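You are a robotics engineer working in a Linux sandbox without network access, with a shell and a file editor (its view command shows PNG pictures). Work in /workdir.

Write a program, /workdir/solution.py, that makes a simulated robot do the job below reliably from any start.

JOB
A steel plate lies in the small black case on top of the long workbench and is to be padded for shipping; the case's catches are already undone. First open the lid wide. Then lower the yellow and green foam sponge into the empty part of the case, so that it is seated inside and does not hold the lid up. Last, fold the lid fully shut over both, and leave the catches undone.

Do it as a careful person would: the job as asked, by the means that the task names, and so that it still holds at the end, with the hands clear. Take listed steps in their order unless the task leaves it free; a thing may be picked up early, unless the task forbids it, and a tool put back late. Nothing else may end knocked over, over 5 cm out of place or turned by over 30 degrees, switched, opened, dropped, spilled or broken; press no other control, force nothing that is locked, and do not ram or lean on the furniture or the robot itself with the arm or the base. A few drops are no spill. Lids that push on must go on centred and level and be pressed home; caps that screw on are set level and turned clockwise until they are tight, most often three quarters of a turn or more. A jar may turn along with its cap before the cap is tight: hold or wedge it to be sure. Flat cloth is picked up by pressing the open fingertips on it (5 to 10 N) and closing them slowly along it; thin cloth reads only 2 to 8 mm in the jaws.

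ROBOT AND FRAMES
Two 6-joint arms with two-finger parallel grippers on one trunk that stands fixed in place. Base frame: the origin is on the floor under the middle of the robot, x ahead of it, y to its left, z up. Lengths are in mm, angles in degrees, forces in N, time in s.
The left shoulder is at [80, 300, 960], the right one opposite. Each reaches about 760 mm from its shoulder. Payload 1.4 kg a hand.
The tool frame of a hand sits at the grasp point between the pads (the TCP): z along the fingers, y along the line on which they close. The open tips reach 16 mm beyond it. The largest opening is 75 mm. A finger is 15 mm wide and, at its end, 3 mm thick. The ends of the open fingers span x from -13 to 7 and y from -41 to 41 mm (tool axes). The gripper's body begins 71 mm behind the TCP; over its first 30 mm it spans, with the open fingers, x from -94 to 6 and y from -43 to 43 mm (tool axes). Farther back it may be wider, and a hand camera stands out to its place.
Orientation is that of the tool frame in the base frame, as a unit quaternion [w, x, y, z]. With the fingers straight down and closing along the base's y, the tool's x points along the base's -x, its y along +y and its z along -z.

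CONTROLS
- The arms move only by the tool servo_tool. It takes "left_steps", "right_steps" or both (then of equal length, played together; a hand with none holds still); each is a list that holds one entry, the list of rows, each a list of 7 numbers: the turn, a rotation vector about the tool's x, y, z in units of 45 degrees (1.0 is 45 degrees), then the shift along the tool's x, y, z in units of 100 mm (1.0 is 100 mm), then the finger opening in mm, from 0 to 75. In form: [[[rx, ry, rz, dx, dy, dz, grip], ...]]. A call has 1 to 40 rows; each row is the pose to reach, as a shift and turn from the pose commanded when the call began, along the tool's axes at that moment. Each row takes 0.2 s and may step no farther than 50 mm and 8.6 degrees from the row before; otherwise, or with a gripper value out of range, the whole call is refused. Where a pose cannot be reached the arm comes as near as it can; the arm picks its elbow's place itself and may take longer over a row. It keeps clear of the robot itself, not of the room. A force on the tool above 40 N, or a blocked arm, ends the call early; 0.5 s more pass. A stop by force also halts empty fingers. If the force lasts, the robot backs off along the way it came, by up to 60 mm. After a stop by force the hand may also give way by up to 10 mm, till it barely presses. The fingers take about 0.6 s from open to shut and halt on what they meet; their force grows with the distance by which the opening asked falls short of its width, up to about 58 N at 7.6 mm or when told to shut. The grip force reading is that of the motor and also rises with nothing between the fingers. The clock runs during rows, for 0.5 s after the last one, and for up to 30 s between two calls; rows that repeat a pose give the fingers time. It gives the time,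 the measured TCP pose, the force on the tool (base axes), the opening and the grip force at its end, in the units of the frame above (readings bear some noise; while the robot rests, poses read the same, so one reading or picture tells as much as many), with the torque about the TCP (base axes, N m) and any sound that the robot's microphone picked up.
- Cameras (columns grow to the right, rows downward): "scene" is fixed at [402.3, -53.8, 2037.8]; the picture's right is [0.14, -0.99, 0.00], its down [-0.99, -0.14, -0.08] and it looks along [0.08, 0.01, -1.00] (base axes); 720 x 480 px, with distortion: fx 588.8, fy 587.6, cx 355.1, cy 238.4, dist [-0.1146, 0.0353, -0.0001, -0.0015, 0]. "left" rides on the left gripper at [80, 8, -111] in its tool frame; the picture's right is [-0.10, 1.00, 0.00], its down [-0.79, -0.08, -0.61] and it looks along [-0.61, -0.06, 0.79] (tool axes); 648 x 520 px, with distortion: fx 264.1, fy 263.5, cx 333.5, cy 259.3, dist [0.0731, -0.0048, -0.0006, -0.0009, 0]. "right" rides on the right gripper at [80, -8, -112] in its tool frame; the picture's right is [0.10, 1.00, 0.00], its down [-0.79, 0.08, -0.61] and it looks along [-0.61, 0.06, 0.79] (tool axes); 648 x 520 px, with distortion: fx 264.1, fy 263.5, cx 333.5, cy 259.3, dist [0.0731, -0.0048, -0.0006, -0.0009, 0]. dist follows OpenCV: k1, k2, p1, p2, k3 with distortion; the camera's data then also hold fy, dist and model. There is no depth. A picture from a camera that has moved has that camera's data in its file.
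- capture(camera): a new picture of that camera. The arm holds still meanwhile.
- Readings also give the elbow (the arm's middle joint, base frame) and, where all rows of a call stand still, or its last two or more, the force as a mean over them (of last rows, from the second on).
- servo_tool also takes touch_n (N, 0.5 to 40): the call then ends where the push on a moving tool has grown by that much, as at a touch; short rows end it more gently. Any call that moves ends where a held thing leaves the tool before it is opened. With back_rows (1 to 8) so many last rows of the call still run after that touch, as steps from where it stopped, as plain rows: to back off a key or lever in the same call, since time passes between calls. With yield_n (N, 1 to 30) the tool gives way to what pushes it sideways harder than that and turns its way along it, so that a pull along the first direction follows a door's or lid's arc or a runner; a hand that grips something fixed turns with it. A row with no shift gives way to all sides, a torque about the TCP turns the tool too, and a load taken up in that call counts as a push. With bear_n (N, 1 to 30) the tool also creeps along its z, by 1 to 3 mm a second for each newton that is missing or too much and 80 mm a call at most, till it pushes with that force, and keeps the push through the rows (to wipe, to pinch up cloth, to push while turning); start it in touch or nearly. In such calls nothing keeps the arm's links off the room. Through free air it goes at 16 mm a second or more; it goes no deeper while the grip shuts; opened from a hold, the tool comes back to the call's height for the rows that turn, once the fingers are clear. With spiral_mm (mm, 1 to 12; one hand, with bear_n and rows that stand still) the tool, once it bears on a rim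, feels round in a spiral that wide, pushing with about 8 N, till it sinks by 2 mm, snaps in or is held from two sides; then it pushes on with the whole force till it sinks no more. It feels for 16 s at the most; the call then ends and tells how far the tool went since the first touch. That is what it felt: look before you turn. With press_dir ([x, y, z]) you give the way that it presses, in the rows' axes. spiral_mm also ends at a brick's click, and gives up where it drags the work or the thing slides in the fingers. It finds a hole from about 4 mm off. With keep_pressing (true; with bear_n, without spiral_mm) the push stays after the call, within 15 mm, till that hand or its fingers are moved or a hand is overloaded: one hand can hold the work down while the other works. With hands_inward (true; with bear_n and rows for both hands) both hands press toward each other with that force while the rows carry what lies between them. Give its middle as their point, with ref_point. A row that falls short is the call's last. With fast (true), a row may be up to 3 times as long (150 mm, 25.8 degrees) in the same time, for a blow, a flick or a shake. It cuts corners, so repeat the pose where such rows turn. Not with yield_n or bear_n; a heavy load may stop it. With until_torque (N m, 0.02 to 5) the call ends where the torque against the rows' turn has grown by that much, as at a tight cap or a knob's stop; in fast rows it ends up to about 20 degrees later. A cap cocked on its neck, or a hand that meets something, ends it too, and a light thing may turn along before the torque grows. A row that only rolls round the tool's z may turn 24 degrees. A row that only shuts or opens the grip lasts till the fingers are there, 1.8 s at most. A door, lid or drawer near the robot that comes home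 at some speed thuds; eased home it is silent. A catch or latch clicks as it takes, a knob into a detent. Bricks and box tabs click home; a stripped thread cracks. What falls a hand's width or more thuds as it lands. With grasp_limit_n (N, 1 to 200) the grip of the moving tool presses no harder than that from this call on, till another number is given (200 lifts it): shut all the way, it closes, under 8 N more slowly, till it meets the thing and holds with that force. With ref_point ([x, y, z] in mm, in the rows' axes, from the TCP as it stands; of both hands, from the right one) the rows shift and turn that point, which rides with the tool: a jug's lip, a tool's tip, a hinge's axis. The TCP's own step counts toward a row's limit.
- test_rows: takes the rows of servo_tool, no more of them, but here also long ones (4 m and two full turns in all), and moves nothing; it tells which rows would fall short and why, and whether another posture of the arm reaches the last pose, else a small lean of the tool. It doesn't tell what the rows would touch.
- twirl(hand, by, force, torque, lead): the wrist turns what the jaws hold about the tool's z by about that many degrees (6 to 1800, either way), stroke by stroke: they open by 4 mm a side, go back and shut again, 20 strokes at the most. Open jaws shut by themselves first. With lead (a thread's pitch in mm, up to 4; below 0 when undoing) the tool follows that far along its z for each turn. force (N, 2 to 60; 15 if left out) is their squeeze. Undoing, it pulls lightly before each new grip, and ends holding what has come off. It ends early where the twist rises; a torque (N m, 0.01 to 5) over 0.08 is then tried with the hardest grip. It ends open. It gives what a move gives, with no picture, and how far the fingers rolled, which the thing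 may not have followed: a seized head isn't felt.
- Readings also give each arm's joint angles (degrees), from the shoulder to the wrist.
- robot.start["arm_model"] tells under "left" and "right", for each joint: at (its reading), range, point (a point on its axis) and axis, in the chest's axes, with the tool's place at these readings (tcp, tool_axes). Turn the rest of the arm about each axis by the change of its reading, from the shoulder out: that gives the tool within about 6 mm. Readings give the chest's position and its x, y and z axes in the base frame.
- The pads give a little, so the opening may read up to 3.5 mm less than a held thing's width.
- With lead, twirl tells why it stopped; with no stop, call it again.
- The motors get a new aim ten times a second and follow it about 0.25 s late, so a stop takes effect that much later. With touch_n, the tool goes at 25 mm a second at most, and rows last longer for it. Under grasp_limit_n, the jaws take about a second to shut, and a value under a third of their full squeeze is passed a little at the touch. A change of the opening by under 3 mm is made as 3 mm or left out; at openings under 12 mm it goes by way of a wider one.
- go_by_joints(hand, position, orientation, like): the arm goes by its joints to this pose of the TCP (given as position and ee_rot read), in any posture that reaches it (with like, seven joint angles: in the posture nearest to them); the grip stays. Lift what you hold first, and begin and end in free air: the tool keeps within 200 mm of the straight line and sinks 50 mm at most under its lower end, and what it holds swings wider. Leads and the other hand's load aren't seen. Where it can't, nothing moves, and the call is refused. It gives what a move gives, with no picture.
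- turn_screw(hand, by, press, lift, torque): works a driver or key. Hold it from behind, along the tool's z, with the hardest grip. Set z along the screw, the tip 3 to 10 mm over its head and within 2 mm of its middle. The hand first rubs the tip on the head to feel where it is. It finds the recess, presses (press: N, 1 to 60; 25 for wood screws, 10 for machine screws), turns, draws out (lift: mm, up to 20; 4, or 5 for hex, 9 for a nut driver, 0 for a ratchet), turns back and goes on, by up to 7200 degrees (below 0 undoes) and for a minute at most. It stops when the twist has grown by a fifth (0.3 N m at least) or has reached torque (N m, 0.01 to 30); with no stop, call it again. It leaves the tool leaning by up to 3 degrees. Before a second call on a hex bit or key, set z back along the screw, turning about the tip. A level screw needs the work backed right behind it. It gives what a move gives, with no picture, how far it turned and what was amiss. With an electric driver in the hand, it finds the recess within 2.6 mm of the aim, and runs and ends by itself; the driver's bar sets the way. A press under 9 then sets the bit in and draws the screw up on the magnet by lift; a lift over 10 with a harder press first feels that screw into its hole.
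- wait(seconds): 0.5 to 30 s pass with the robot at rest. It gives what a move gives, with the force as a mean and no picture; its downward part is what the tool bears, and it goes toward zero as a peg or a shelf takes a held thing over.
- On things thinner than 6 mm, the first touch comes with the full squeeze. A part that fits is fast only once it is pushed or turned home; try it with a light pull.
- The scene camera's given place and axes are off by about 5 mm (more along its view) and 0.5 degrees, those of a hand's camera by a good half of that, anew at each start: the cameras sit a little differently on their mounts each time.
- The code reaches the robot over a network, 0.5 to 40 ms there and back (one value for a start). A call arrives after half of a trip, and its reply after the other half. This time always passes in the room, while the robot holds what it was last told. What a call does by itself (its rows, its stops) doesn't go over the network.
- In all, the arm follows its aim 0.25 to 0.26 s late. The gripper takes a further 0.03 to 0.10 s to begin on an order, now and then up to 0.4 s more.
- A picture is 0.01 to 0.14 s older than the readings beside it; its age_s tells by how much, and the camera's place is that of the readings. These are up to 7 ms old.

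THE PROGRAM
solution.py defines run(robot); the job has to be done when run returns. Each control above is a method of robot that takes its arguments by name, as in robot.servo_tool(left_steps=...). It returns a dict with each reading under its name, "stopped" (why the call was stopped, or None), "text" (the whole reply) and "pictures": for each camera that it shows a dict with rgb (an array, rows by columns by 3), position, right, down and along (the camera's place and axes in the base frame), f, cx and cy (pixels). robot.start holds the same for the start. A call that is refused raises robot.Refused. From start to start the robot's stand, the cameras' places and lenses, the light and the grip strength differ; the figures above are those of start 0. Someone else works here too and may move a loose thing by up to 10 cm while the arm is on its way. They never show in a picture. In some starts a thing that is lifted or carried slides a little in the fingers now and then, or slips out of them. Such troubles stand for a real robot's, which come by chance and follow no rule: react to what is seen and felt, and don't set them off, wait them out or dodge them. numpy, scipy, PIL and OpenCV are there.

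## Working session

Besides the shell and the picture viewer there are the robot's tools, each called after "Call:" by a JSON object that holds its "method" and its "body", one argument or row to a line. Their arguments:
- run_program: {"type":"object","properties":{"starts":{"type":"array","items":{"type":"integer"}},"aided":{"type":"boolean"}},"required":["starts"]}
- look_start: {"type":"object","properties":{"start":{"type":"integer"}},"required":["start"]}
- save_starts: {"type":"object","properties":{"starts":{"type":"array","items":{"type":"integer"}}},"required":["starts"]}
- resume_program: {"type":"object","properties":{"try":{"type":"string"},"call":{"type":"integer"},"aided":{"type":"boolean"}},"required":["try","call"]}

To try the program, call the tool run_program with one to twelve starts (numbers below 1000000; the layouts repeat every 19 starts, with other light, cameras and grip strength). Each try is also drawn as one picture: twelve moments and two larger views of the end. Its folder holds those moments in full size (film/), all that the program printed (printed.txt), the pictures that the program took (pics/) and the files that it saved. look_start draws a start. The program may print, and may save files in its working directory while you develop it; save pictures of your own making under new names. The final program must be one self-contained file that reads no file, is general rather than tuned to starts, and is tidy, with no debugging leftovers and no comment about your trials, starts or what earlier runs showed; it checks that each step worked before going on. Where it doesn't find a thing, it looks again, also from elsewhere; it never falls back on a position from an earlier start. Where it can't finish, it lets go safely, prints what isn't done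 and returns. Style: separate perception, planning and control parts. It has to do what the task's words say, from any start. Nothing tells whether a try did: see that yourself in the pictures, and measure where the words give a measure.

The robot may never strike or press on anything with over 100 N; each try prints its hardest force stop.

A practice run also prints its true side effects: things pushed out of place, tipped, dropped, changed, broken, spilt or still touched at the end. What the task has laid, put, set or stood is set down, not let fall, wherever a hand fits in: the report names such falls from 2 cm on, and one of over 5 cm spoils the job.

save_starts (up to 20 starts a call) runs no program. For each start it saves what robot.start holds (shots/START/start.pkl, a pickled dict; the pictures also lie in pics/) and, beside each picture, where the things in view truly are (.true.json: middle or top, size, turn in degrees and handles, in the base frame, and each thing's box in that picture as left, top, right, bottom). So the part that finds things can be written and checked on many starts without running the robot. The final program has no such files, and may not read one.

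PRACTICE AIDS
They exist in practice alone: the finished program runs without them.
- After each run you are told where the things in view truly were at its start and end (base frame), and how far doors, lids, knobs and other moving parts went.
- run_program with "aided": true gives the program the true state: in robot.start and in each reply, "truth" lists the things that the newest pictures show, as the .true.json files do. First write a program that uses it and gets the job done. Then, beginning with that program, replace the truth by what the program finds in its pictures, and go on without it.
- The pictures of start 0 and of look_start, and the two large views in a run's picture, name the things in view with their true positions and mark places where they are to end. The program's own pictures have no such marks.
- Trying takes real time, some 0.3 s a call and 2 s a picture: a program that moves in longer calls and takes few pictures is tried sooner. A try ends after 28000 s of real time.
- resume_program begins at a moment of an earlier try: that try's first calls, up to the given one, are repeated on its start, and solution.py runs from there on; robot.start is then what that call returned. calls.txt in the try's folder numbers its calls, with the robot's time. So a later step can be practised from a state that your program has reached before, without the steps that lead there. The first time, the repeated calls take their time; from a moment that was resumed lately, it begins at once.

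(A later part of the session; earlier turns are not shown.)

```bash
cd /workdir; cat dev/b_percep.py
```

```text
# ======================================================================================
# Perception
# ======================================================================================

Scene = namedtuple("Scene", "case is_open span sponge")  # span: the empty part of the case, along its hinge
CaseFit = namedtuple("CaseFit", "case lid_angle matched")
GOOD, FAIR, POOR = 0.88, 0.75, 0.6  # shares of an outline that are matched


def greenness(rgb):
    """A map that is 0.5 to 1.5 on the sponge's green and yellow and about 0 on wood, steel, plastic and shadow."""
    excess = np.log(cv2.GaussianBlur(rgb.astype(np.float32), (0, 0), 0.8) + 25) @ np.float32([-2, 4, -2])
    return excess - np.median(excess[::4, ::4])


class View:
    """A picture with its camera, and the hands that may stand in the way."""

    def __init__(self, picture, hands=(), offset=0, fixed=True):
        self.rgb, self.hands = picture["rgb"], hands
        self.slant_doubt = 0.01 if fixed else 4.0
        axes = np.transpose([picture["right"], picture["down"], picture["along"]])
        self.pose = frame(Rotation.from_matrix(axes).as_matrix(), picture["position"] + offset)
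        self.eye = self.pose[:3, 3]
        self.focal = np.array([picture["f"], picture.get("fy", picture["f"])])
        self.centre = np.array([picture["cx"], picture["cy"]])
        self.distortion = np.array(picture.get("dist", np.zeros(5)), float)
        self.tones = cv2.GaussianBlur(np.log(self.rgb.astype(np.float32) + 12), (0, 0), 0.7)
        self.green = greenness(self.rgb)

    def project(self, points):
        local = apply(inverse(self.pose), points)
        x, y = np.moveaxis(local[..., :2] / np.maximum(local[..., 2:], 1e-3), -1, 0)
        k1, k2, p1, p2, k3 = self.distortion
        r2 = np.minimum(x * x + y * y, 4.0)
        gain = 1 + r2 * (k1 + r2 * (k2 + r2 * k3))
        return self.centre + self.focal * np.stack([x * gain + 2 * p1 * x * y + p2 * (r2 + 2 * x * x),
                                                    y * gain + 2 * p2 * x * y + p1 * (r2 + 2 * y * y)], -1)

    def ray(self, pixel):
        matrix = np.array([[self.focal[0], 0, self.centre[0]], [0, self.focal[1], self.centre[1]], [0, 0, 1]])
        x, y = cv2.undistortPoints(np.array([[pixel]], float), matrix, self.distortion)[0, 0]
        return self.pose[:3, :3] @ unit((x, y, 1))

    def draw(self, solid, pose):
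        mask = np.zeros(self.rgb.shape[:2], np.uint8)
        corners = np.clip(self.project(apply(pose, solid.corners)), -3000, 3000)
        return cv2.fillConvexPoly(mask, cv2.convexHull(np.int32(corners.round())), 1) > 0

    def shows(self, points):
        """For each point, whether it lies in the picture and clear of the hands."""
        pixels = self.project(points)
        seen = ((pixels > 6) & (pixels < np.array(self.rgb.shape[1::-1]) - 7)).all(-1)
        for solid, pose in self.hands:
            seen &= ~solid.covers(pose, self.eye, points, 2.5)
        return seen

    @staticmethod
    def sample(image, pixels):
        pixels = np.clip(pixels, -1e4, 1e4).astype(np.float32)
        return cv2.remap(image, pixels[..., 0], pixels[..., 1], cv2.INTER_LINEAR, borderMode=cv2.BORDER_REPLICATE)


def dark_edges(view, pixels):
    """How much each place on these outward lines looks like the end of something black."""
    tones = view.sample(view.tones, pixels)
    change = tones[:, 6:] - tones[:, :-6]
    brighter = change.mean(2)
    return np.maximum(brighter, 0) + norm(change - brighter[..., None], axis=2) * (brighter > -0.15)


def silhouette(view, parts, others):
    """The visible outline of the parts: its points, their outward directions and the part of each."""
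    found = []
    for index, (solid, pose) in enumerate(parts):
        points, normals = solid.outline(pose, view.eye, 5 / view.focal[0])
        seen = view.shows(points)
        for other, place in parts[:index] + parts[index + 1:]:
            seen &= ~other.covers(place, view.eye, points + 1.5 * normals)
        for other, place in others:
            seen &= ~other.covers(place, view.eye, points, 1.5)
        found.append((points[seen], normals[seen], np.full(seen.sum(), index)))
    return [np.concatenate(column) for column in zip(*found)]


def fit_outline(view, model, doubts, edges, reach):
    """Adjusts the numbers that model(numbers) -> (parts, things in the way) takes till its outline lies on the edges.

    doubts are their expected sizes, reach is the first search distance in pixels.
    Returns the numbers and the share of the outline that was matched.
    """
    doubts = np.array(doubts, float)
    numbers, matched = np.zeros(len(doubts)), 0.0
    for reach in np.geomspace(reach, 2, 8).round():
        parts, others = model(numbers)
        points, normals, owners = silhouette(view, parts, others)
        if len(points) < 12:
            return numbers, 0.0
        pixels = view.project(points)
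        outward = view.project(points + 0.5 * normals) - pixels
        outward /= norm(outward, axis=1, keepdims=True) + 1e-9
        offsets = np.arange(-reach - 1.5, reach + 1.6, 0.5)
        strengths = edges(view, pixels[:, None] + offsets[:, None] * outward[:, None])
        offsets = offsets[3:-3]
        best = np.argmax(np.minimum(strengths, 0.7 + 0.2 * strengths) * np.exp(-0.3 * (offsets / reach) ** 2), 1)
        misses, strength = offsets[best], strengths[np.arange(len(best)), best]

        jacobian = np.zeros((len(points), len(numbers)))
        for column, nudge in enumerate(0.1 * np.eye(len(numbers))):
            for index, ((_, before), (_, after)) in enumerate(zip(parts, model(numbers + nudge)[0])):
                own = owners == index
                moved = view.project(apply(after @ inverse(before), points[own])) - pixels[own]
                jacobian[own, column] = (moved * outward[own]).sum(1) / 0.1

        step = np.zeros(len(numbers))
        for scale in np.geomspace(reach, max(0.8, reach / 8), 8):
            weights = (np.clip(strength / 0.4, 0, 1) / (1 + ((misses - jacobian @ step) / scale) ** 2)) ** 2
            weights /= 4 * max(1, scale) ** 2
            step = np.linalg.solve(jacobian.T @ (jacobian * weights[:, None]) + np.diag(doubts ** -2),
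                                   jacobian.T @ (weights * misses) - numbers / doubts ** 2)
        numbers = numbers + step
        matched = np.mean((abs(misses - jacobian @ step) < 1.5) & (strength > 0.2))
    return numbers, matched


def nudged(pose, numbers, pivot):
    """The pose shifted by the first three numbers and turned about pivot by the next three."""
    return shift(*(pivot + numbers[:3])) @ turn(numbers[3:6], 1) @ shift(*-pivot) @ pose


def fit_case(view, guess, lid_angle, pivot, doubts, reach, others=()):
    """Fits the case; doubts are those of its shift, of its turn about pivot and of the lid's angle."""
    def model(numbers):
        pose = nudged(guess, numbers, pivot)
        lid = pose @ turn(X, lid_angle + numbers[6])
        return [(BASE, pose), (HANDLE, pose), (LID, lid)], [*((part, pose) for part in FITTINGS), (HINGE, lid), *others]

    numbers, matched = fit_outline(view, model, doubts, dark_edges, reach)
    return CaseFit(nudged(guess, numbers, pivot), lid_angle + numbers[6], matched)


def first_good(fits, least):
    """The first fit of the case that matches well, else the best if that matches better than least, else None."""
    best = None
    for fit in fits:
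        if fit.matched > GOOD:
            return fit
        if fit.matched > (best.matched if best else least):
            best = fit
    return best


def track_case(view, guess, lid_angles, hand, lid_doubt, others=()):
    """The case as a hand's camera shows it from close by, with the lid near one of the given angles, or None."""
    def fits():
        fine = (5, 5, 5, 1.5, 1.5, 1.5, lid_doubt)
        for angle in lid_angles:
            yield fit_case(view, guess, angle, hand, fine, 16, others)
        for offset, angle in product(np.vstack([np.zeros(3), np.eye(3), -np.eye(3)]), lid_angles):
            rough = fit_case(view, shift(*16 * offset) @ guess, angle, hand, (18, 18, 12, 4, 4, 4, 0.01), 55, others)
            yield fit_case(view, rough.case, angle, hand, fine, 10, others)

    return first_good(fits(), POOR)


def fit_mount(picture, pose, opening):
    """How far a hand's camera sits from its given place (tool axes), judged by the fingers that it shows."""
    offset, matched = fit_outline(View(picture), lambda numbers: hand_parts(pose @ shift(*-numbers), opening),
                                  (3.5, 3.5, 3.5), dark_edges, 20)
    return offset, matched


def top_view(view, image, pose, xs, ys):
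    """The image resampled on a grid in the x-y plane of pose; rows go with y."""
    return view.sample(image, view.project(apply(pose, np.dstack(np.broadcast_arrays(xs, ys[:, None], 0.0)))))


def dark_rectangles(view):
    """Poses on the bench at which something dark of the case's size may lie; the likeliest first."""
    pitch = 5.0
    xs, ys = np.arange(100, 1000, pitch), np.arange(-700, 700, pitch)
    bench = top_view(view, view.tones.mean(2), shift(0, 0, RIM_HEIGHT - 8), xs, ys)
    grid = np.dstack(np.broadcast_arrays(*np.ogrid[-230:231:pitch, -230:231:pitch][::-1], 0.0))
    yaws, scores = range(0, 180, 6), []
    for yaw in yaws:
        local = apply(turn(Z, -yaw), grid)[..., :2]
        beyond = abs(local) - (HALF_WIDTH, DEPTH / 2)
        contrasts = []
        for axis, sign in ((0, -1), (0, 1), (1, -1), (1, 1)):
            band = (beyond[..., 1 - axis] < -10) & (sign * local[..., axis] > 0) & (abs(beyond[..., axis]) < 36)
            outer, inner = band & (beyond[..., axis] > 6), band & (beyond[..., axis] < 0)
            contrasts.append(cv2.filter2D(bench, -1, np.float32(outer / outer.sum() - inner / inner.sum())))
        scores.append(np.min(contrasts, 0) + np.mean(contrasts, 0))
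    scores = np.array(scores)
    for _ in range(4):
        layer, row, column = np.unravel_index(scores.argmax(), scores.shape)
        yield shift(xs[column], ys[row], RIM_HEIGHT) @ turn(Z, yaws[layer])
        scores[:, np.hypot(xs - xs[column], ys[:, None] - ys[row]) < 80] = -np.inf


def empty_span(view, case):
    """From where to where along the hinge the case shows its black floor rather than the plate; None if it is shut."""
    xs, ys = np.arange(WALL - HALF_WIDTH, HALF_WIDTH - WALL + 1, 2), np.arange(40, 190, 4)
    tones, green = (top_view(view, image, case @ shift(0, 0, PLATE_THICKNESS - INNER_HEIGHT), xs, ys)
                    for image in (view.tones.mean(2), view.green))
    profile = np.ma.median(np.ma.masked_where(green > 0.3, tones), 0).filled(tones.mean())
    steps = [(profile[i:i + 45].mean() - profile[i - 45:i].mean(), i) for i in range(45, len(xs) - 45)]
    rise, edge = max(steps, key=lambda step: abs(step[0]))
    if abs(rise) < 0.35:
        return None
    return (xs[0], xs[edge]) if rise > 0 else (xs[edge], xs[-1])


def fit_standing_case(view, guess):
    """Fits the case, standing near guess, to a picture from above: as open where the plate shows, else as shut."""
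    doubts = (15, 15, 15, view.slant_doubt, view.slant_doubt, 5, 0.01)
    fits = [fit_case(view, guess, angle, apply(guess, (0, DEPTH / 2, 0)), doubts, 14) for angle in (0.0, LID_WIDE_OPEN)]
    return max((fit for fit in fits if fit.matched > FAIR and is_open(fit) == bool(empty_span(view, fit.case))),
               key=lambda fit: fit.matched, default=CaseFit(guess, 0.0, 0.0))


def is_open(fit):
    return bool(fit.lid_angle > LID_WIDE_OPEN / 2)


def find_case(view, last):
    """The case in a picture from above, or None; last is where it was seen before, if it was."""
    def guesses():
        if last is not None:
            yield last
        for middle, flip in product(dark_rectangles(view), (0, 180)):
            yield middle @ turn(Z, flip) @ shift(0, -DEPTH / 2, 0)
        if last is not None:
            for yaw, (x, y) in product((0, -20, 20), sorted(product(range(-105, 106, 35), repeat=2), key=norm)):
                yield last @ shift(x, y + DEPTH / 2, 0) @ turn(Z, yaw) @ shift(0, -DEPTH / 2, 0)

    def handle_tone(case):
        xs, ys = np.arange(-45, 46, 5), np.arange(238, 264, 2)
        return top_view(view, view.tones.mean(2), case @ shift(0, 0, -14), xs, ys).mean(1).min()

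    fit = first_good((fit_standing_case(view, guess) for guess in guesses()), FAIR)
    if fit is None or is_open(fit):
        return fit
    return fit._replace(case=min(fit.case, fit.case @ shift(0, DEPTH, 0) @ turn(Z, 180), key=handle_tone))


def levelling(view, case):
    """The correction of the camera's pose that stands the fitted case level on the bench."""
    upright = shift(*view.eye) @ turn(np.degrees(np.cross(case[:3, 2], Z)), 1) @ shift(*-view.eye)
    middle = apply(upright @ case, (0, DEPTH / 2, 0))
    return shift(*(middle - view.eye) * (RIM_HEIGHT - middle[2]) / (middle - view.eye)[2]) @ upright


def fit_sponge(view, guess, doubts, reach):
    """The sponge's pose and the share of its outline that was matched."""
    drawn = view.draw(SPONGE, guess)
    if not drawn.any():
        return guess, 0.0
    colour = np.clip(view.green / max(0.6, np.percentile(view.green[drawn], 30)), 0, 1)

    def edges(_, pixels):
        level = view.sample(colour, pixels)
        return np.maximum(level[:, :-6] - level[:, 6:], 0)

    def model(numbers):
        return [(SPONGE, nudged(guess, numbers, guess[:3, 3]))], []

    numbers, matched = fit_outline(view, model, doubts, edges, reach)
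    return nudged(guess, numbers, guess[:3, 3]), matched


def sponge_patches(view):
    """The masks of the patches that have the sponge's colour."""
    count, labels, stats, _ = cv2.connectedComponentsWithStats(np.uint8(view.green > 0.4))
    return [labels == index for index in range(1, count) if stats[index, cv2.CC_STAT_AREA] > 250]


def centroid(mask):
    return np.argwhere(mask).mean(0)[::-1]


def cover_patch(view, patch, attitude, heights):
    """The sponge in this attitude, set so that it covers the patch, its middle within heights; and their overlap."""
    pixel = middle = centroid(patch)
    distance = view.focal[0] * np.sqrt(4 * SPONGE_HALF[0] * SPONGE_HALF[1] / patch.sum())
    for _ in range(4):
        ray = view.ray(pixel)
        distance = np.clip(distance, *sorted((np.array(heights) - view.eye[2]) / min(ray[2], -0.01)))
        pose = shift(*view.eye + distance * ray) @ attitude
        drawn = view.draw(SPONGE, pose)
        if distance < 70 or not drawn.any():
            return pose, 0.0
        pixel = pixel + middle - centroid(drawn)
        distance *= np.sqrt(drawn.sum() / patch.sum())
    return pose, (drawn & patch).sum() / (drawn | patch).sum()


def find_sponge(view, near, within, heights, doubts):
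    """The pose of the sponge, its middle within these heights and not far from near, or None."""
    guesses = [cover_patch(view, patch, turn(Z, yaw), heights)
               for patch in sponge_patches(view) for yaw in range(0, 180, 15)]
    guesses = sorted((guess for guess in guesses if guess[1] > 0.5 and norm(guess[0][:2, 3] - near[:2]) < within),
                     key=lambda guess: -guess[1])
    sponge, matched = max((fit_sponge(view, pose, doubts, reach) for pose, _ in guesses[:4] for reach in (6, 18)),
                          key=lambda fit: fit[1], default=(None, 0))
    return sponge if matched > FAIR else None


def read_scene(view, last_case):
    """What a picture from above shows of the job, or None if something is missing from it."""
    fit = find_case(view, last_case)
    if fit is None:
        return None
    level = levelling(view, fit.case)
    if not is_open(fit):
        return Scene(level @ fit.case, False, None, None)
    height = fit.case[2, 3] - INNER_HEIGHT + SPONGE_HALF[2]
    sponge = find_sponge(view, apply(fit.case, (0, DEPTH, 0)), 450, height + view.slant_doubt * np.array([-5, 5]),
                         (10, 10, 1 + 5 * view.slant_doubt, view.slant_doubt, view.slant_doubt, 10))
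    return None if sponge is None else Scene(level @ fit.case, True, empty_span(view, fit.case), level @ sponge)


def held_patch(view, sponge):
    """The pixel in the middle of the squeezed sponge that the hand holds at about this pose, or None."""
    drawn = view.draw(SPONGE, sponge)
    patches = [patch for patch in sponge_patches(view) if (patch & drawn).sum() > 0.1 * drawn.sum()]
    return centroid(np.any(patches, 0)) if patches else None
```

```bash
cd /workdir; cat dev/c_plan.py dev/c_chain.py dev/d_ctrl.py
```

```text
# ======================================================================================
# Planning
# ======================================================================================

PARKED = {"left": shift(270, 400, 1015) @ aim(0, 15), "right": shift(270, -400, 1015) @ aim(0, 15)}
LOOKOUTS = {"left": shift(370, 130, 1115) @ aim(-30, 28), "right": shift(370, -130, 1115) @ aim(30, 28)}

HOOK_OPENING = 50.0
HOOK_TIP = np.array([0.0, HOOK_OPENING / 2, TIP_REACH])  # the leading edge of the lower fingertip
FORK_WIDE, FORK_NARROW, FORK_DEPTH, FORK_RADIUS = 58.0, 31.0, 35.0, 185.0
CARRY_HEIGHT, CARRY_PITCH = INNER_HEIGHT + 14, 8.0  # over the bed; raising the far end spares the arm's reach

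Transfer = namedtuple("Transfer", "sponge grip bed")  # grip: the tool in the sponge's frame; bed: in the case's frame


def hook_pose(case, y, z, lid_angle=0.0):
    """The left hand, one finger over the other, with the lower tip at (0, y, z) of the lid."""
    return frame(case[:3, :3], apply(case @ turn(X, lid_angle), (0, y, z))) @ aim(-90, 55, -90) @ shift(*-HOOK_TIP)


def fork_pose(case, lid_angle, depth, z=LID_THICKNESS / 2 + 1):
    """The right hand with a finger on either face of the lid, the tips this deep in from its near side."""
    tips = case @ turn(X, lid_angle) @ shift(depth - HALF_WIDTH, FORK_RADIUS, z)
    return tips @ aim(0, 84, -90) @ shift(0, 0, -TIP_REACH)


def fork_arc(case, start, end):
    return [fork_pose(case, angle, FORK_DEPTH) for angle in np.linspace(start, end, int(abs(end - start) / 2) + 2)[1:]]


def hover(grasp, back, up):
    return shift(*unit(grasp[:3, 2] * (1, 1, 0)) * -back + Z * up) @ grasp


def clearance(tool, scene):
    """How far the open left hand at this pose stays off the bench, the open case and the plate."""
    fingers, rest = hand_parts(tool, FULL_OPENING)
    points = np.vstack([apply(pose, part.wires()) for part, pose in fingers + rest + [(HAND_CAMERA, tool)]])
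    filled = (scene.span[1], HALF_WIDTH) if sum(scene.span) < 0 else (-HALF_WIDTH, scene.span[0])
    plate = box(filled, (0, DEPTH), (-BASE_HEIGHT, PLATE_THICKNESS - INNER_HEIGHT))
    return min(points[:, 2].min() - scene.case[2, 3] + BASE_HEIGHT,
               LID.gap(scene.case @ turn(X, LID_WIDE_OPEN), points),
               *(solid.gap(scene.case, points) for solid in WALLS + FITTINGS + [HANDLE, plate]))


def plan_transfer(chain, scene):
    """The grip and the bed that leave the left arm the most room, in reach and in clearance."""
    def comfort(tool):
        return min(chain.ease(raised(tool, 35)) / 45, clearance(tool, scene) / 10, 1)

    beds = [shift(np.mean(scene.span), 143, SPONGE_HALF[2] - INNER_HEIGHT) @ turn(Z, yaw) for yaw in (-82, -92, -72, -104)]
    sponge = scene.sponge
    if sponge[:3, 0] @ (sponge[:3, 3] - chain.points[0]) < 0:
        sponge = sponge @ turn(Z, 180)
    plans = []
    for tilt in (35, 40, 44, 48, 30, 25):
        grip = shift(-20, 0, 11.5) @ aim(0, tilt)
        at_bed, bed = max(((comfort(scene.case @ bed @ grip), bed) for bed in beds), key=lambda pair: pair[0])
        plans.append((min(at_bed, comfort(sponge @ grip)), Transfer(sponge, grip, bed)))
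    room, transfer = max(plans, key=lambda plan: plan[0])
    return transfer if room > -0.5 else None


def is_seated(scene):
    """Whether the sponge's outline lies wholly over the empty part of the floor."""
    corners = apply(inverse(scene.case) @ scene.sponge, SPONGE.corners)[:, :2]
    return bool((corners > (scene.span[0] - 4, WALL - 4)).all() and (corners < (scene.span[1] + 4, DEPTH - WALL + 4)).all())


class Chain:
    """Kinematics and springiness of one arm."""

    STIFFNESS = np.radians([80.0, 80.0, 80.0, 10.0, 10.0, 10.0])  # N m per degree

    def __init__(self, model, chest):
        self.used = [i for i, axis in enumerate(model["axis"]) if norm(axis) > 0.5]
        self.home = np.array(model["at"])[self.used]
        self.limits = np.array(model["range"])[self.used]
        self.points = apply(chest, np.array(model["point"])[self.used])
        self.axes = np.array([chest[:3, :3] @ unit(model["axis"][i]) for i in self.used])
        self.tool = chest @ frame(Rotation.from_matrix(np.transpose(model["tool_axes"])).as_matrix(), model["tcp"])

    def forward(self, joints):
        """The tool's pose, and a point and the direction of each joint's axis."""
        pose, points, axes = np.eye(4), [], []
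        for point, axis, angle in zip(self.points, self.axes, joints - self.home):
            points.append(apply(pose, point))
            axes.append(pose[:3, :3] @ axis)
            step = turn(axis, angle)
            step[:3, 3] = point - step[:3, :3] @ point
            pose = pose @ step
        return pose @ self.tool, np.array(points), np.array(axes)

    def solve(self, target, joints):
        """The joint angles that come nearest to target, and by how much they miss it."""
        for _ in range(60):
            pose, points, axes = self.forward(joints)
            miss = np.r_[target[:3, 3] - pose[:3, 3], 200 * np.radians(turn_vector(target @ inverse(pose)))]
            if norm(miss) < 0.05:
                break
            jacobian = np.vstack([np.cross(axes, pose[:3, 3] - points).T, 200 * axes.T])
            step = np.degrees(jacobian.T @ np.linalg.solve(jacobian @ jacobian.T + 25 * np.eye(6), miss))
            joints = np.clip(joints + step * min(1, 15 / max(abs(step).max(), 1e-9)), *self.limits.T)
        return joints, norm(miss)

    def ease(self, target):
        """How many degrees the joints stay from their limits at target; below 0 if it is out of reach."""
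        start = self.home.copy()
        start[:4] = self.home[0] - heading(target[:3, 3] - self.points[0]) + heading(self.tool[:3, 3] - self.points[0]), 35, 90, 30
        joints, miss = self.solve(target, start)
        return -miss if miss > 0.5 else min((joints - self.limits[:, 0]).min(), (self.limits[:, 1] - joints).min())

    def levers(self, joints, point):
        """The torque on each joint for each newton at a point of the tool."""
        pose, points, axes = self.forward(joints)
        return np.cross(axes, apply(pose, point) - points) / 1000

    def pushing(self, pose, force, point, joints):
        """The pose to command so that the soft arm, held at pose, pushes with force at point."""
        joints, _ = self.solve(pose, joints)
        return self.forward(joints + self.levers(joints, point) @ force / self.STIFFNESS)[0]


# ======================================================================================
# Control
# ======================================================================================


class Trouble(Exception):
    """A step did not work."""


def expect(condition, complaint):
    if not condition:
        raise Trouble(complaint)


class Rig:
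    """The robot with its newest readings."""

    def __init__(self, robot):
        self.robot = robot
        self.readings = dict(robot.start)
        self.arms = {side: Arm(self, side) for side in ("left", "right")}

    def call(self, name, **arguments):
        try:
            reply = getattr(self.robot, name)(**arguments)
        except self.robot.Refused as refusal:
            raise Trouble(f"{name} was refused: {refusal}") from refusal
        self.readings.update(reply)
        return reply

    def view(self, camera):
        picture = self.call("capture", camera=camera)["pictures"][camera]
        hands = [part for arm in self.arms.values() for group in hand_parts(arm.pose, arm.opening) for part in group]
        if camera not in self.arms:
            return View(picture, hands)
        return View(picture, hands, self.arms[camera].camera_offset(picture), fixed=False)


class Arm:
    """One arm. It keeps track of the pose last commanded, since rows are counted from there."""

    def __init__(self, rig, side):
        self.rig, self.side = rig, side
        chest = frame(np.transpose(rig.readings["chest axes"]), rig.readings["chest position"])
        self.chain = Chain(rig.readings["arm_model"][side], chest)
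        self.command, self.grip = self.pose, min(self.opening, FULL_OPENING)
        self.mount, self.mount_matched = np.zeros(3), 0.5

    def reading(self, name):
        return self.rig.readings[f"{self.side}_{name}"]

    @property
    def pose(self):
        w, x, y, z = self.reading("ee_rot")
        return frame(Rotation.from_quat([x, y, z, w]).as_matrix(), self.reading("position"))

    @property
    def lag(self):
        """How far the hand is off its command."""
        return self.pose[:3, 3] - self.command[:3, 3]

    @property
    def opening(self):
        return self.reading("grip_width")

    def camera_offset(self, picture):
        """What to add to the given place of this hand's camera; it is measured till a picture shows the fingers well."""
        if self.mount_matched < GOOD:
            mount, matched = fit_mount(picture, self.pose, self.opening)
            if matched > self.mount_matched:
                self.mount, self.mount_matched = mount, matched
        return self.pose[:3, :3] @ self.mount

    def move(self, *waypoints, grip=None, step=25.0, swing=6.0, rest=0, **options):
        """Goes through the waypoints in rows of at most step mm and swing degrees, then rests for some rows."""
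        poses, last = [], self.command
        for pose in waypoints:
            way = inverse(last) @ pose
            count = int(max(norm(way[:3, 3]) / step, norm(turn_vector(way)) / swing)) + 1
            poses += [blend(last, pose, (i + 1) / count) for i in range(count)]
            last = pose
        poses += [last] * rest
        self.grip = self.grip if grip is None else float(grip)
        for first in range(0, len(poses), 40):
            batch = poses[first:first + 40]
            ways = [inverse(self.command) @ pose for pose in batch]
            rows = [np.r_[turn_vector(way) / 45, way[:3, 3] / 100, self.grip].tolist() for way in ways]
            reply = self.rig.call("servo_tool", **{f"{self.side}_steps": [rows]}, **options)
            cut_short = reply["stopped"] or any("out of reach" in name for name in reply)
            self.command = self.pose if cut_short else batch[-1]
            expect(not reply["stopped"], f"the {self.side} hand was stopped: {reply['stopped']}")
            expect(norm(self.command[:3, 3] - batch[-1][:3, 3]) < 20, f"the {self.side} hand can't reach its goal")

    def set_grip(self, opening, rest=1, **options):
        self.move(grip=opening, rest=rest, **options)

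    def glide(self, target, step=6.0, within=2.0, tries=4):
        """Goes to a pose nearby and takes out what the soft joints leave of the way."""
        for share in [1.0] + [0.8] * (tries - 1):
            miss = target[:3, 3] - self.pose[:3, 3]
            if share < 1 and norm(miss) < within:
                break
            self.move(frame(target[:3, :3], self.command[:3, 3] + share * miss), step=step, rest=1)
            expect(norm(self.lag) < 24, f"something is in the {self.side} hand's way")

    def settle(self, most):
        """Sinks in small steps till the hand rests lightly on something, by so many mm at the most."""
        lags = [self.lag[2]]
        while lags[-1] - min(lags) < 6 and 4 * len(lags) <= most:
            self.move(raised(self.command, -4), step=2.5)
            lags.append(self.lag[2])

    def pushing(self, pose, force, point):
        return self.chain.pushing(pose, force, point, np.array(self.reading("joint angles"))[self.chain.used])

    def park(self, back=60):
        """Stops pressing, backs out along the fingers, rises and goes beside the work; each as far as it can."""
        parked = PARKED[self.side]
        if norm(self.command[:3, 3] - parked[:3, 3]) < 30 and self.grip == FULL_OPENING:
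            return
        if norm(self.lag) > 12:
            with suppress(Trouble):
                self.move(self.pose, step=45, swing=8)
        if back:
            with suppress(Trouble):
                self.move(self.command @ shift(0, 0, -back), step=10)
        if self.command[2, 3] < parked[2, 3]:
            with suppress(Trouble):
                self.move(raised(self.command, parked[2, 3] - self.command[2, 3]), step=15)
        with suppress(Trouble):
            self.move(parked, grip=FULL_OPENING)
```

```bash
cd /workdir; cat dev/e_job.py; cat dev/y_drop.py dev/z_dbg.py
```

```text
# ======================================================================================
# The job
# ======================================================================================


class Job:
    """The steps of the job. Each hand's readings are off in their own way, so each goes by its own camera."""

    def __init__(self, robot):
        self.rig = Rig(robot)
        self.left, self.right = self.rig.arms["left"], self.rig.arms["right"]
        self.case = None
        self.low_error = self.high_error = np.eye(4)  # from the surveyed case to where the right hand finds it
        self.lid_open = self.seated = self.done = False
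        self.variations = {}

    def advance(self):
        """Looks at how things stand and takes the step that is due."""
        scene = self.survey()
        self.case, self.lid_open = scene.case, scene.is_open
        if scene.is_open:
            self.seated = is_seated(scene)
        if not self.seated and not scene.is_open:
            self.open_lid()
        elif not self.seated:
            self.bed_sponge(scene)
        else:
            if scene.is_open:
                self.shut_lid()
            self.confirm_shut()

    def vary(self, name, *values):
        """The next of these values in turn, so that a step that failed is not repeated just as it was."""
        return next(self.variations.setdefault(name, cycle(values)))

    def unfinished(self):
        return ", ".join(step for step, done in (("opening the lid", self.lid_open or self.seated),
                                                 ("seating the sponge", self.seated),
                                                 ("shutting the lid", self.done)) if not done)

    # ---- Looking ----

    def prepare(self):
        for arm in (self.left, self.right):
            arm.camera_offset(self.rig.robot.start["pictures"][arm.side])
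            arm.park(back=0)
            self.rig.view(arm.side)

    def survey(self):
        """The scene from the fixed camera or, failing that, from a hand held high."""
        scene = read_scene(self.rig.view("scene"), self.case)
        for arm in (self.left, self.right):
            if scene is None:
                self.clear_hands()
                arm.move(LOOKOUTS[arm.side])
                scene = read_scene(self.rig.view("scene"), self.case) or read_scene(self.rig.view(arm.side), self.case)
                arm.move(PARKED[arm.side])
        expect(scene, "the case, the plate or the sponge is not to be seen")
        return scene

    def sight_case(self, arm, guess, *lid_angles, lid_doubt=0.01, others=()):
        """The case and its lid's angle as this hand's camera shows them."""
        fit = track_case(self.rig.view(arm.side), guess, lid_angles, arm.pose[:3, 3], lid_doubt, others)
        expect(fit, f"the {arm.side} hand doesn't see the case where it should be")
        return fit.case, fit.lid_angle

    def sight_from_side(self):
        """Brings the right hand beside the lowered lid; returns the case and the lid's angle as seen from there."""
        beside = fork_pose(self.case, 15, -50)
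        if norm(self.right.command[:3, 3] - beside[:3, 3]) > 80:
            self.right.move(self.case @ shift(-250, 150, 110) @ aim(0, 80, -90), grip=FORK_WIDE)
        self.right.move(beside, grip=FORK_WIDE, step=15)
        return self.sight_case(self.right, self.case, 0, 8, lid_doubt=4)

    def clear_hands(self):
        self.left.park()
        self.right.park()

    # ---- The lid ----

    def prise_lid(self):
        """Slides a left fingertip up the front wall till it catches the lid's edge, and lifts that a little."""
        left = self.left
        start = self.vary("fingertip's height", -8, -14, -4)
        left.move(self.case @ shift(0, 285, 80) @ aim(-90, 45), grip=HOOK_OPENING)
        case, _ = self.sight_case(left, self.case, 0)
        left.move(hook_pose(case, 255, 70), hook_pose(case, 235, 25), step=15)
        case, _ = self.sight_case(left, case, 0)
        left.move(hook_pose(case, 229, start + 12), step=6)
        left.glide(hook_pose(case, 226, start))

        def pressed(y, z, angle, inward, upward):
            force = (case @ turn(X, angle))[:3, :3] @ (0, -inward, upward)
            return left.pushing(hook_pose(case, y, z, angle), force, HOOK_TIP)

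        left.move(pressed(DEPTH, start, 0, 2, 0), pressed(DEPTH, start, 0, 4, 0), step=3)
        left.move(*[pressed(DEPTH, z, 0, 4, 1.5) for z in np.arange(start, 8, 2)], step=3)
        left.move(*[pressed(DEPTH - 3, 0, angle, 4, 2) for angle in range(2, 16)], step=5)
        _, y, z = apply(inverse(case) @ left.pose, HOOK_TIP)
        return case, heading((y, z))

    def fork_lid(self, case, angle):
        """Slides the right hand's fingers over the side of the raised lid, loosely; returns the case and the lid's angle."""
        right = self.right
        for depth in (-12, FORK_DEPTH):
            case, angle = self.sight_case(right, case, angle, 0, lid_doubt=5)
            expect(angle > 10, "the lid is not raised")
            right.glide(fork_pose(case, angle, depth), within=3)
        right.set_grip(FORK_NARROW)
        return case, angle

    def swing_lid(self, case, start, ends):
        """Carries the forked lid along its arc, checking at each of the ends that it has come along."""
        right = self.right
        for end in ends:
            right.move(*fork_arc(case, start, end), step=10)
            fit = track_case(self.rig.view("right"), case, (end, 0, LID_WIDE_OPEN), right.pose[:3, 3], 5)
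            if fit:
                expect(abs(fit.lid_angle - end) < 12, "the lid has left the fingers")
                case = fit.case
            start = end
        return case

    def open_lid(self):
        left, right = self.left, self.right
        case, _ = self.sight_from_side()
        hooked_case, angle = self.prise_lid()
        case, angle = self.fork_lid(case, angle)
        self.low_error = case @ inverse(self.case)
        left.move(hook_pose(hooked_case, 240, 50), hook_pose(hooked_case, 290, 80), step=10)
        left.move(PARKED["left"], grip=FULL_OPENING)
        case = self.swing_lid(case, angle, (50, 85))
        self.high_error = case @ inverse(self.case)
        right.move(*fork_arc(case, 85, LID_WIDE_OPEN + 1), step=5)
        right.set_grip(FORK_WIDE)
        right.move(fork_pose(case, LID_WIDE_OPEN, -55), step=10)

    def shut_lid(self):
        right = self.right
        case = self.high_error @ self.case
        right.move(fork_pose(case, LID_WIDE_OPEN, -55) @ shift(0, self.vary("viewpoint", 0, 25, -25), 0), grip=FORK_WIDE)
        case, angle = self.fork_lid(case, LID_WIDE_OPEN)
        self.swing_lid(case, angle, (75, 45))
        case = self.low_error @ self.case
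        right.move(*fork_arc(case, 45, 14), step=10)
        right.move(raised(fork_pose(case, 0, 22, FORK_NARROW / 2), 22), step=4)
        right.settle(36)
        right.move(shift(*case[:3, :3] @ (-32, 0, 0)) @ right.command, step=2)
        right.move(fork_pose(case, 10, -50), step=10, grip=FORK_WIDE)

    def confirm_shut(self):
        """Measures the gap under the lid from the side, and clears the hands."""
        _, angle = self.sight_from_side()
        self.seated = angle < 2.5
        expect(self.seated, "something holds the lid up")
        self.clear_hands()
        self.done = not self.survey().is_open

    # ---- The sponge ----

    def bed_sponge(self, scene):
        left = self.left
        transfer = self.reach_sponge(scene)
        left.set_grip(0, rest=5, grasp_limit_n=10)
        taken_from = left.command
        try:
            self.lay_sponge(transfer)
        except Trouble:
            left.set_grip(0, rest=5)
            if left.opening > 12:
                left.move(raised(left.command, 15), raised(taken_from, CARRY_HEIGHT + 15), taken_from, step=12)
            raise
        finally:
            left.set_grip(FULL_OPENING, rest=2)
        left.move(hover(left.command, 15, 30), hover(left.command, 50, 60), step=8)
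        left.move(hover(left.command, 100, 20), PARKED["left"])

    def reach_sponge(self, scene):
        """Sets the open left hand round the sponge, looking again on the way, since it may be moved meanwhile."""
        left = self.left
        for _ in range(3):
            transfer = plan_transfer(left.chain, scene)
            expect(transfer, "the sponge lies where the hand can't take it")
            left.move(hover(transfer.sponge @ transfer.grip, 60, 70), grip=FULL_OPENING)
            middle = transfer.sponge[:3, 3]
            sponge = find_sponge(self.rig.view("left"), middle, 160, middle[2] + np.array([-35, 50]), (15, 15, 15, 4, 4, 10))
            expect(sponge is not None, "the sponge is no longer where it was")
            if sponge[:3, 0] @ transfer.sponge[:3, 0] < 0:
                sponge = sponge @ turn(Z, 180)
            change = inverse(transfer.sponge) @ sponge
            if norm(change[:2, 3]) < 30 and norm(turn_vector(change)) < 15:
                break
            scene = scene._replace(sponge=sponge)
        for back, up, tries in ((15, 36, 1), (6, 23, 1), (2, 11, 1), (0, 0, 2)):
            left.glide(hover(sponge @ transfer.grip, back, up), within=3, tries=tries)
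            sponge, matched = fit_sponge(self.rig.view("left"), sponge, (8, 8, 6, 2, 2, 4), 20)
            expect(matched > POOR, "the sponge has moved under the hand")
        return transfer._replace(sponge=sponge, grip=inverse(sponge) @ left.pose)

    def lay_sponge(self, transfer):
        """Carries the held sponge low over the front wall and lowers it onto its bed."""
        left = self.left
        held = inverse(transfer.grip)

        def sight_held():
            view = self.rig.view("left")
            pixel = held_patch(view, left.pose @ held)
            expect(pixel is not None and left.opening > 12, "the sponge is not in the hand")
            return view, left.pose[:3, :3].T @ view.ray(pixel) * norm((left.pose @ held)[:3, 3] - view.eye)

        def carrying(case, place, up, pitch=CARRY_PITCH, slid=np.zeros(3)):
            return case @ raised(place, up) @ turn(Y, -pitch) @ transfer.grip @ shift(*-slid)

        _, gripped = sight_held()
        outside = frame(transfer.bed[:3, :3], (-20, 335, transfer.bed[2, 3]))
        start = carrying(self.case, outside, CARRY_HEIGHT + 10)
        left.move(raised(left.command, max(25, start[2, 3] - left.command[2, 3])), step=8)
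        left.move(start, step=12, swing=4)
        view, seen = sight_held()
        case, _ = self.sight_case(left, self.case, LID_WIDE_OPEN, others=[(SPONGE, left.pose @ held)])
        left.glide(carrying(case, shift(0, -10, 0) @ outside, CARRY_HEIGHT, slid=seen - gripped), within=3)
        left.glide(carrying(case, shift(0, -160, 0) @ outside, CARRY_HEIGHT, slid=seen - gripped), step=10, tries=1)
        left.glide(carrying(case, transfer.bed, CARRY_HEIGHT, slid=seen - gripped), step=10, within=3)
        view, seen = sight_held()
        left.glide(carrying(case, transfer.bed, 20, CARRY_PITCH / 2, seen - gripped), step=6, tries=1)
        left.glide(carrying(case, transfer.bed, -5, 0, seen - gripped), step=4, tries=1)


def run(robot):
    job = Job(robot)
    job.prepare()
    for _ in range(14):
        try:
            job.advance()
        except Trouble as trouble:
            print(f"Starting the step over: {trouble}.")
            job.clear_hands()
        if job.done:
            return
    job.clear_hands()
    print(f"Not done: {job.unfinished()}.")


# staged drop: let go of the sponge where its middle first passes a given y in the case's frame
import zlib
_lay = Job.lay_sponge; _drops = []
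def lay(self, transfer):
    if _drops: return _lay(self, transfer)
    rng = np.random.default_rng(zlib.crc32(self.rig.robot.start['pictures']['scene']['rgb'].tobytes()) + SEED)
    ydrop = rng.uniform(*YRANGE); _drops.append(ydrop)
    left, held, inner = self.left, inverse(transfer.grip), Arm.move
    def yof(p): return (inverse(self.case) @ p @ held)[1, 3]
    def mv(arm, *w, **k):
        if arm is left and w and yof(w[-1]) < ydrop:
            Arm.move = inner
            a, b = yof(arm.command), yof(w[-1])
            inner(arm, blend(arm.command, w[-1], np.clip((a - ydrop) / (a - b), 0, 1)), **k)
            inner(arm, grip=75, rest=2); inner(arm, grip=0)
            log('!! STAGED DROP at y', round(ydrop))
            raise Trouble('staged drop')
        inner(arm, *w, **k)
    Arm.move = mv
    try: _lay(self, transfer)
    finally: Arm.move = inner
Job.lay_sponge = lay
SEED, YRANGE = 0, (175, 320)
_adv = Job.advance; _count = [0]
def adv(self):
    _count[0] += 1
    if _count[0] > 5 or (_drops and self.seated): self.done = True; return
    _adv(self)
Job.advance = adv
Job.shut_lid = Job.confirm_shut = lambda self: None


import pickle, builtins
np.set_printoptions(precision=1, suppress=True, linewidth=170)
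_log = open('log.txt', 'w', buffering=1)
def log(*a): builtins.print(*a, file=_log)
def print(*a): log('!!', *a); builtins.print(*a)
def _things(reply):
    t = reply.get('truth') or []
    return t.get('things', t) if isinstance(t, dict) else t
def _truth(reply):
    o = ''
    for x in _things(reply):
        if x['name'] == 'small socket case lid': o += f" lid={x['now']}"
        if x['name'] == 'small socket case' and 'centre' in x: o += f" case={x['centre']},{x['yaw']}"
        if x['name'] == 'sponge' and 'centre' in x:
            c = np.array(x['corners']); a = c[1] + c[2] - c[0] - c[3]; b = c[2] + c[3] - c[0] - c[1]
            o += f" sp={x['centre']},y{heading(a):.0f},p{np.degrees(np.arcsin(unit(a)[2])):.0f},r{np.degrees(np.arcsin(unit(b)[2])):.0f}"
    return o.replace('.0', '').replace(', ', ',')
def true_case(start):
    T = {x['name']: x for x in _things(start) if 'centre' in x}
    lid = T['small socket case lid']
    return shift(*lid['pivot']) @ turn(Z, heading(lid['axis'])), T
_call = Rig.call; _n = [0]; _state = {}
def call(self, name, **a):
    r = _call(self, name, **a); _n[0] += 1; self.last = r
    if r.get('stopped'): log('!! STOPPED', r['stopped'])
    for k in r:
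        if 'reach' in k or k == 'heard': log('!!', f'#{_n[0]}', k, r[k])
    if name == 'capture':
        pickle.dump(dict(self.readings), open(f'snap{_n[0]:03d}_{a["camera"]}.pkl', 'wb'))
    else:
        _state[round(self.readings['t'], 1)] = None
    return r
Rig.call = call
_move = Arm.move
def move(self, *w, **k):
    try: _move(self, *w, **k)
    finally:
        e = self.pose @ inverse(self.command)
        log(f"#{_n[0]} t{self.rig.readings['t']:.1f} {self.side[0]} {self.pose[:3, 3].round().astype(int)} e{(self.pose[:3, 3] - self.command[:3, 3]).round().astype(int)} {norm(turn_vector(e)):.1f} g{self.opening}/{self.reading('finger_force')} el{self.reading('joint angles')[3]:.0f}" + _truth(self.rig.last))
        _state[round(self.rig.readings['t'], 1)] = {a.side: (a.command, a.grip, a.mount, a.mount_matched) for a in self.rig.arms.values()}
        pickle.dump(_state, open('state.pkl', 'wb'))
Arm.move = move
def resume(rig, run):
    S = pickle.load(open(f'/workdir/runs/{run}/state.pkl', 'rb'))
    t = max(k for k in S if k <= rig.readings['t'] + .06 and S[k])
    for a in rig.arms.values(): a.command, a.grip, a.mount, a.mount_matched = S[t][a.side]
    _state.update({k: v for k, v in S.items() if k <= t})

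def _wrap(name, show):
    f = globals()[name]
    def g(*a, **k):
        r = f(*a, **k); log('   ', name, 'None' if r is None else show(r, *a)); return r
    globals()[name] = g
_wrap('fit_mount', lambda r, *a: f'{r[0]} {r[1]:.2f}')
_wrap('track_case', lambda r, v, G, ang, piv, *a: f'{apply(r[0] @ inverse(G), piv) - piv} {turn_vector(r[0] @ inverse(G))} ang {r[1]:.1f} m {r[2]:.2f} tcp {apply(inverse(r[0]), piv)}')
_wrap('find_case', lambda r, *a: f'{r[0][:3, 3]} {heading(r[0][:3, 0]):.1f} ang {r[1]:.0f} m {r[2]:.2f}')
_wrap('fit_sponge', lambda r, v, G, *a: f'{r[0][:3, 3]} d{r[0][:3, 3] - G[:3, 3]} rot {turn_vector(r[0])} m {r[1]:.2f}')
_wrap('held_patch', lambda r, *a: r)
_wrap('is_seated', lambda r, s: f'{r} {apply(inverse(s.case), s.sponge[:3, 3])}')
_wrap('plan_transfer', lambda r, *a: f'grip {r.grip[:3, 3]} tilt {np.degrees(np.arccos(-r.grip[2, 2])):.0f} bed {r.bed[:3, 3]} {heading(r.bed[:3, 0]):.0f}')
```

```bash
cd /workdir; cat dev/shp.py dev/w6.py dev/sum.sh dev/mk.sh; ls runs/023_start0 runs/023_start4 | head -90 | tr '\n' ' '
```

```text
for f in ('a_geom.py','b_shapes.py','b_percep.py'): exec(open('/workdir/dev/'+f).read())
import pickle, time, glob
from scipy.optimize import least_squares
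from scipy.sparse import lil_matrix
np.set_printoptions(precision=2, suppress=True, linewidth=170)
def hp(s,h):
    w,x,y,z=s[h+'_ee_rot']; return frame(Rotation.from_quat([x,y,z,w]).as_matrix(),s[h+'_position'])
def edge_pts(view,parts,others,edges,reach=3):
    points,normals,owners=silhouette(view,parts,others)
    px=view.project(points); out=view.project(points+.5*normals)-px; out/=norm(out,axis=1,keepdims=True)
    off=np.arange(-reach-1.5,reach+1.6,.5); E=edges(view,px[:,None]+off[:,None]*out[:,None]); off=off[3:-3]
    k=E.argmax(1); q=E.max(1); ok=(q>.25)&(k>0)&(k<len(off)-1)
    i=np.arange(len(k))[ok]; k=k[ok]; a,b,c=E[i,k-1],E[i,k],E[i,k+1]
    r=off[k]+.25*(a-c)/np.minimum(a-2*b+c,-1e-6)
    uv=px[ok]+r[:,None]*out[ok]
    K=np.array([[view.focal[0],0,view.centre[0]],[0,view.focal[1],view.centre[1]],[0,0,1]])
    xy=cv2.undistortPointsIter(uv[:,None],K,view.distortion,None,None,(3,30,1e-8))[:,0]
    return np.c_[xy,np.ones(len(xy))],uv,owners[ok],points[ok]
def sdist(view,corners,rays):
    # signed angular distance (px) of rays from the cone round the corners (camera frame)
    L=apply(inverse(view.pose),corners); L/=norm(L,axis=1,keepdims=True)
    h=ConvexHull(np.vstack([L,[0,0,0]])); pl=h.equations[(h.simplices==len(L)).any(1),:3]
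    return ((rays/norm(rays,axis=1,keepdims=True))@pl.T).max(1)*view.focal[0]
def solve(obs,corners_fn,p0,psig,nsig):
    # obs: (view,rays,owners,ctx,n0); corners_fn(p,ctx,n)->list of corner arrays
    k=len(p0); m=len(obs[0][4])
    def f(x):
        r=[(x[:k]-p0)/psig]
        for i,(v,rays,own,ctx,n0) in enumerate(obs):
            n=x[k+i*m:k+i*m+m]; C=corners_fn(x[:k],ctx,n); d=np.zeros(len(rays))
            for j,c in enumerate(C):
                if (own==j).any(): d[own==j]=sdist(v,c,rays[own==j])
            r+=[np.sign(d)*np.sqrt(np.log1p((d/.7)**2))*.6,n/(nsig(ctx) if callable(nsig) else nsig)]
        return np.concatenate(r)
    x0=np.concatenate([p0]+[o[4] for o in obs]); S=lil_matrix((len(f(x0)),len(x0)),dtype=int); S[:,:k]=1; a=k
    for i,o in enumerate(obs): b=a+len(o[1])+m; S[a:b,k+i*m:k+i*m+m]=1; a=b
    from scipy.optimize._numdiff import approx_derivative
    def jac(x): return approx_derivative(f,x,'2-point',abs_step=.02,sparsity=S).toarray()
    r=least_squares(f,x0,jac,max_nfev=15)
    print('cost',round(r.cost,1),'n',len(r.fun))
    return r.x[:k],r.x[k:].reshape(-1,m)
def draw(view,parts,others,sc=1.,crop=None):
    im=(255*(view.rgb[...,::-1]/255.)**.7).astype(np.uint8); o=np.zeros(2)
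    if crop: im=im[crop[1]:crop[1]+crop[3],crop[0]:crop[0]+crop[2]]; o=np.array(crop[:2])
    im=cv2.resize(im,None,fx=sc,fy=sc,interpolation=cv2.INTER_CUBIC)
    for q in view.project(silhouette(view,parts,others)[0]): cv2.circle(im,tuple(((q-o+.5)*sc).astype(int)),1,(0,0,255),-1)
    return im
def grid(ims,c,out='/tmp/a.png'):
    H=max(a.shape[0] for a in ims);W=max(a.shape[1] for a in ims)
    M=np.zeros((H*((len(ims)+c-1)//c),W*c,3),np.uint8)
    for i,a in enumerate(ims): M[i//c*H:i//c*H+a.shape[0],i%c*W:i%c*W+a.shape[1]]=a
    cv2.imwrite(out,M)
def mount_of(n,h):
    s=pickle.load(open(f'/workdir/shots/{n}/start.pkl','rb')); return fit_mount(s['pictures'][h],hp(s,h),s[h+'_grip_width'])
def hands(s): return [p for h in ('left','right') for grp in hand_parts(hp(s,h),s[h+'_grip_width']) for p in grp]
def case_parts(pose, lid_angle): return [(BASE, pose), (HANDLE, pose), (LID, pose @ turn(X, lid_angle))]
def things(s):
    T=s['truth']; T=T['things'] if isinstance(T,dict) else T
    return {t['name']:t for t in T}
exec(open('/workdir/dev/shp.py').read())
import sys
ims=[]
for n in (0,1,2,3,4,7):
    d=f'runs/023_start{n}'
    s=pickle.load(open(sorted(glob.glob(d+'/snap*_scene.pkl'))[-1],'rb')); v=View(s['pictures']['scene'])
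    T=things(s); c=v.project(np.array(T['sponge']['centre'],float)).astype(int)
    if n==0: print({k:x for k,x in T['sponge'].items()})
    a=cv2.resize(v.rgb[max(c[1]-65,0):c[1]+65,c[0]-65:c[0]+65,::-1],(300,300),interpolation=cv2.INTER_CUBIC)
    s=pickle.load(open(sorted(glob.glob(d+'/snap*_left.pkl'))[-1],'rb'))
    b=s['pictures']['left']['rgb'][0:330,170:500,::-1]
    ims.append(np.vstack([a,cv2.resize(b,(300,300))]))
grid(ims,6)
#!/bin/bash
# usage: sum.sh RUN  : events and weakest matches of each start
for d in /workdir/runs/$1_start*; do echo "== $(basename $d) minm $(grep -E 'track_case|follow_case|find_case' $d/log.txt | grep -oE ' m [0-9.]+' | cut -c4- | sort -n | head -3 | tr '\n' ' ') $(grep is_seated $d/log.txt | tail -1) held $(grep held_patch $d/log.txt | cut -c15- | tr -d '\n')"; grep -E '!!|None$' $d/log.txt | cut -c1-${2:-170} | uniq | head -${3:-8}; done
#!/bin/bash
cd /workdir/dev; cat "$@" > ../solution.py; python3 -m py_compile ../solution.py
runs/023_start0: calls.txt film film.png log.txt pics printed.txt snap003_left.pkl snap006_right.pkl snap007_scene.pkl snap010_right.pkl snap012_left.pkl snap014_left.pkl snap020_right.pkl snap023_right.pkl snap029_right.pkl snap031_right.pkl snap035_scene.pkl snap037_left.pkl snap039_left.pkl snap041_left.pkl snap043_left.pkl snap045_left.pkl snap047_left.pkl snap050_left.pkl snap051_left.pkl snap062_scene.pkl snap064_left.pkl snap067_scene.pkl snap069_left.pkl snap072_scene.pkl snap074_left.pkl solution.py state.pkl  runs/023_start4: calls.txt film film.png log.txt pics printed.txt snap003_left.pkl snap006_right.pkl snap007_scene.pkl snap010_right.pkl snap012_left.pkl snap014_left.pkl snap022_right.pkl snap025_right.pkl snap031_right.pkl snap033_right.pkl snap037_scene.pkl snap039_left.pkl snap041_left.pkl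 snap043_left.pkl snap045_left.pkl snap047_left.pkl snap049_left.pkl snap052_left.pkl snap053_left.pkl snap065_scene.pkl snap067_left.pkl snap070_scene.pkl snap072_left.pkl snap075_scene.pkl snap077_left.pkl solution.py state.pkl 
```

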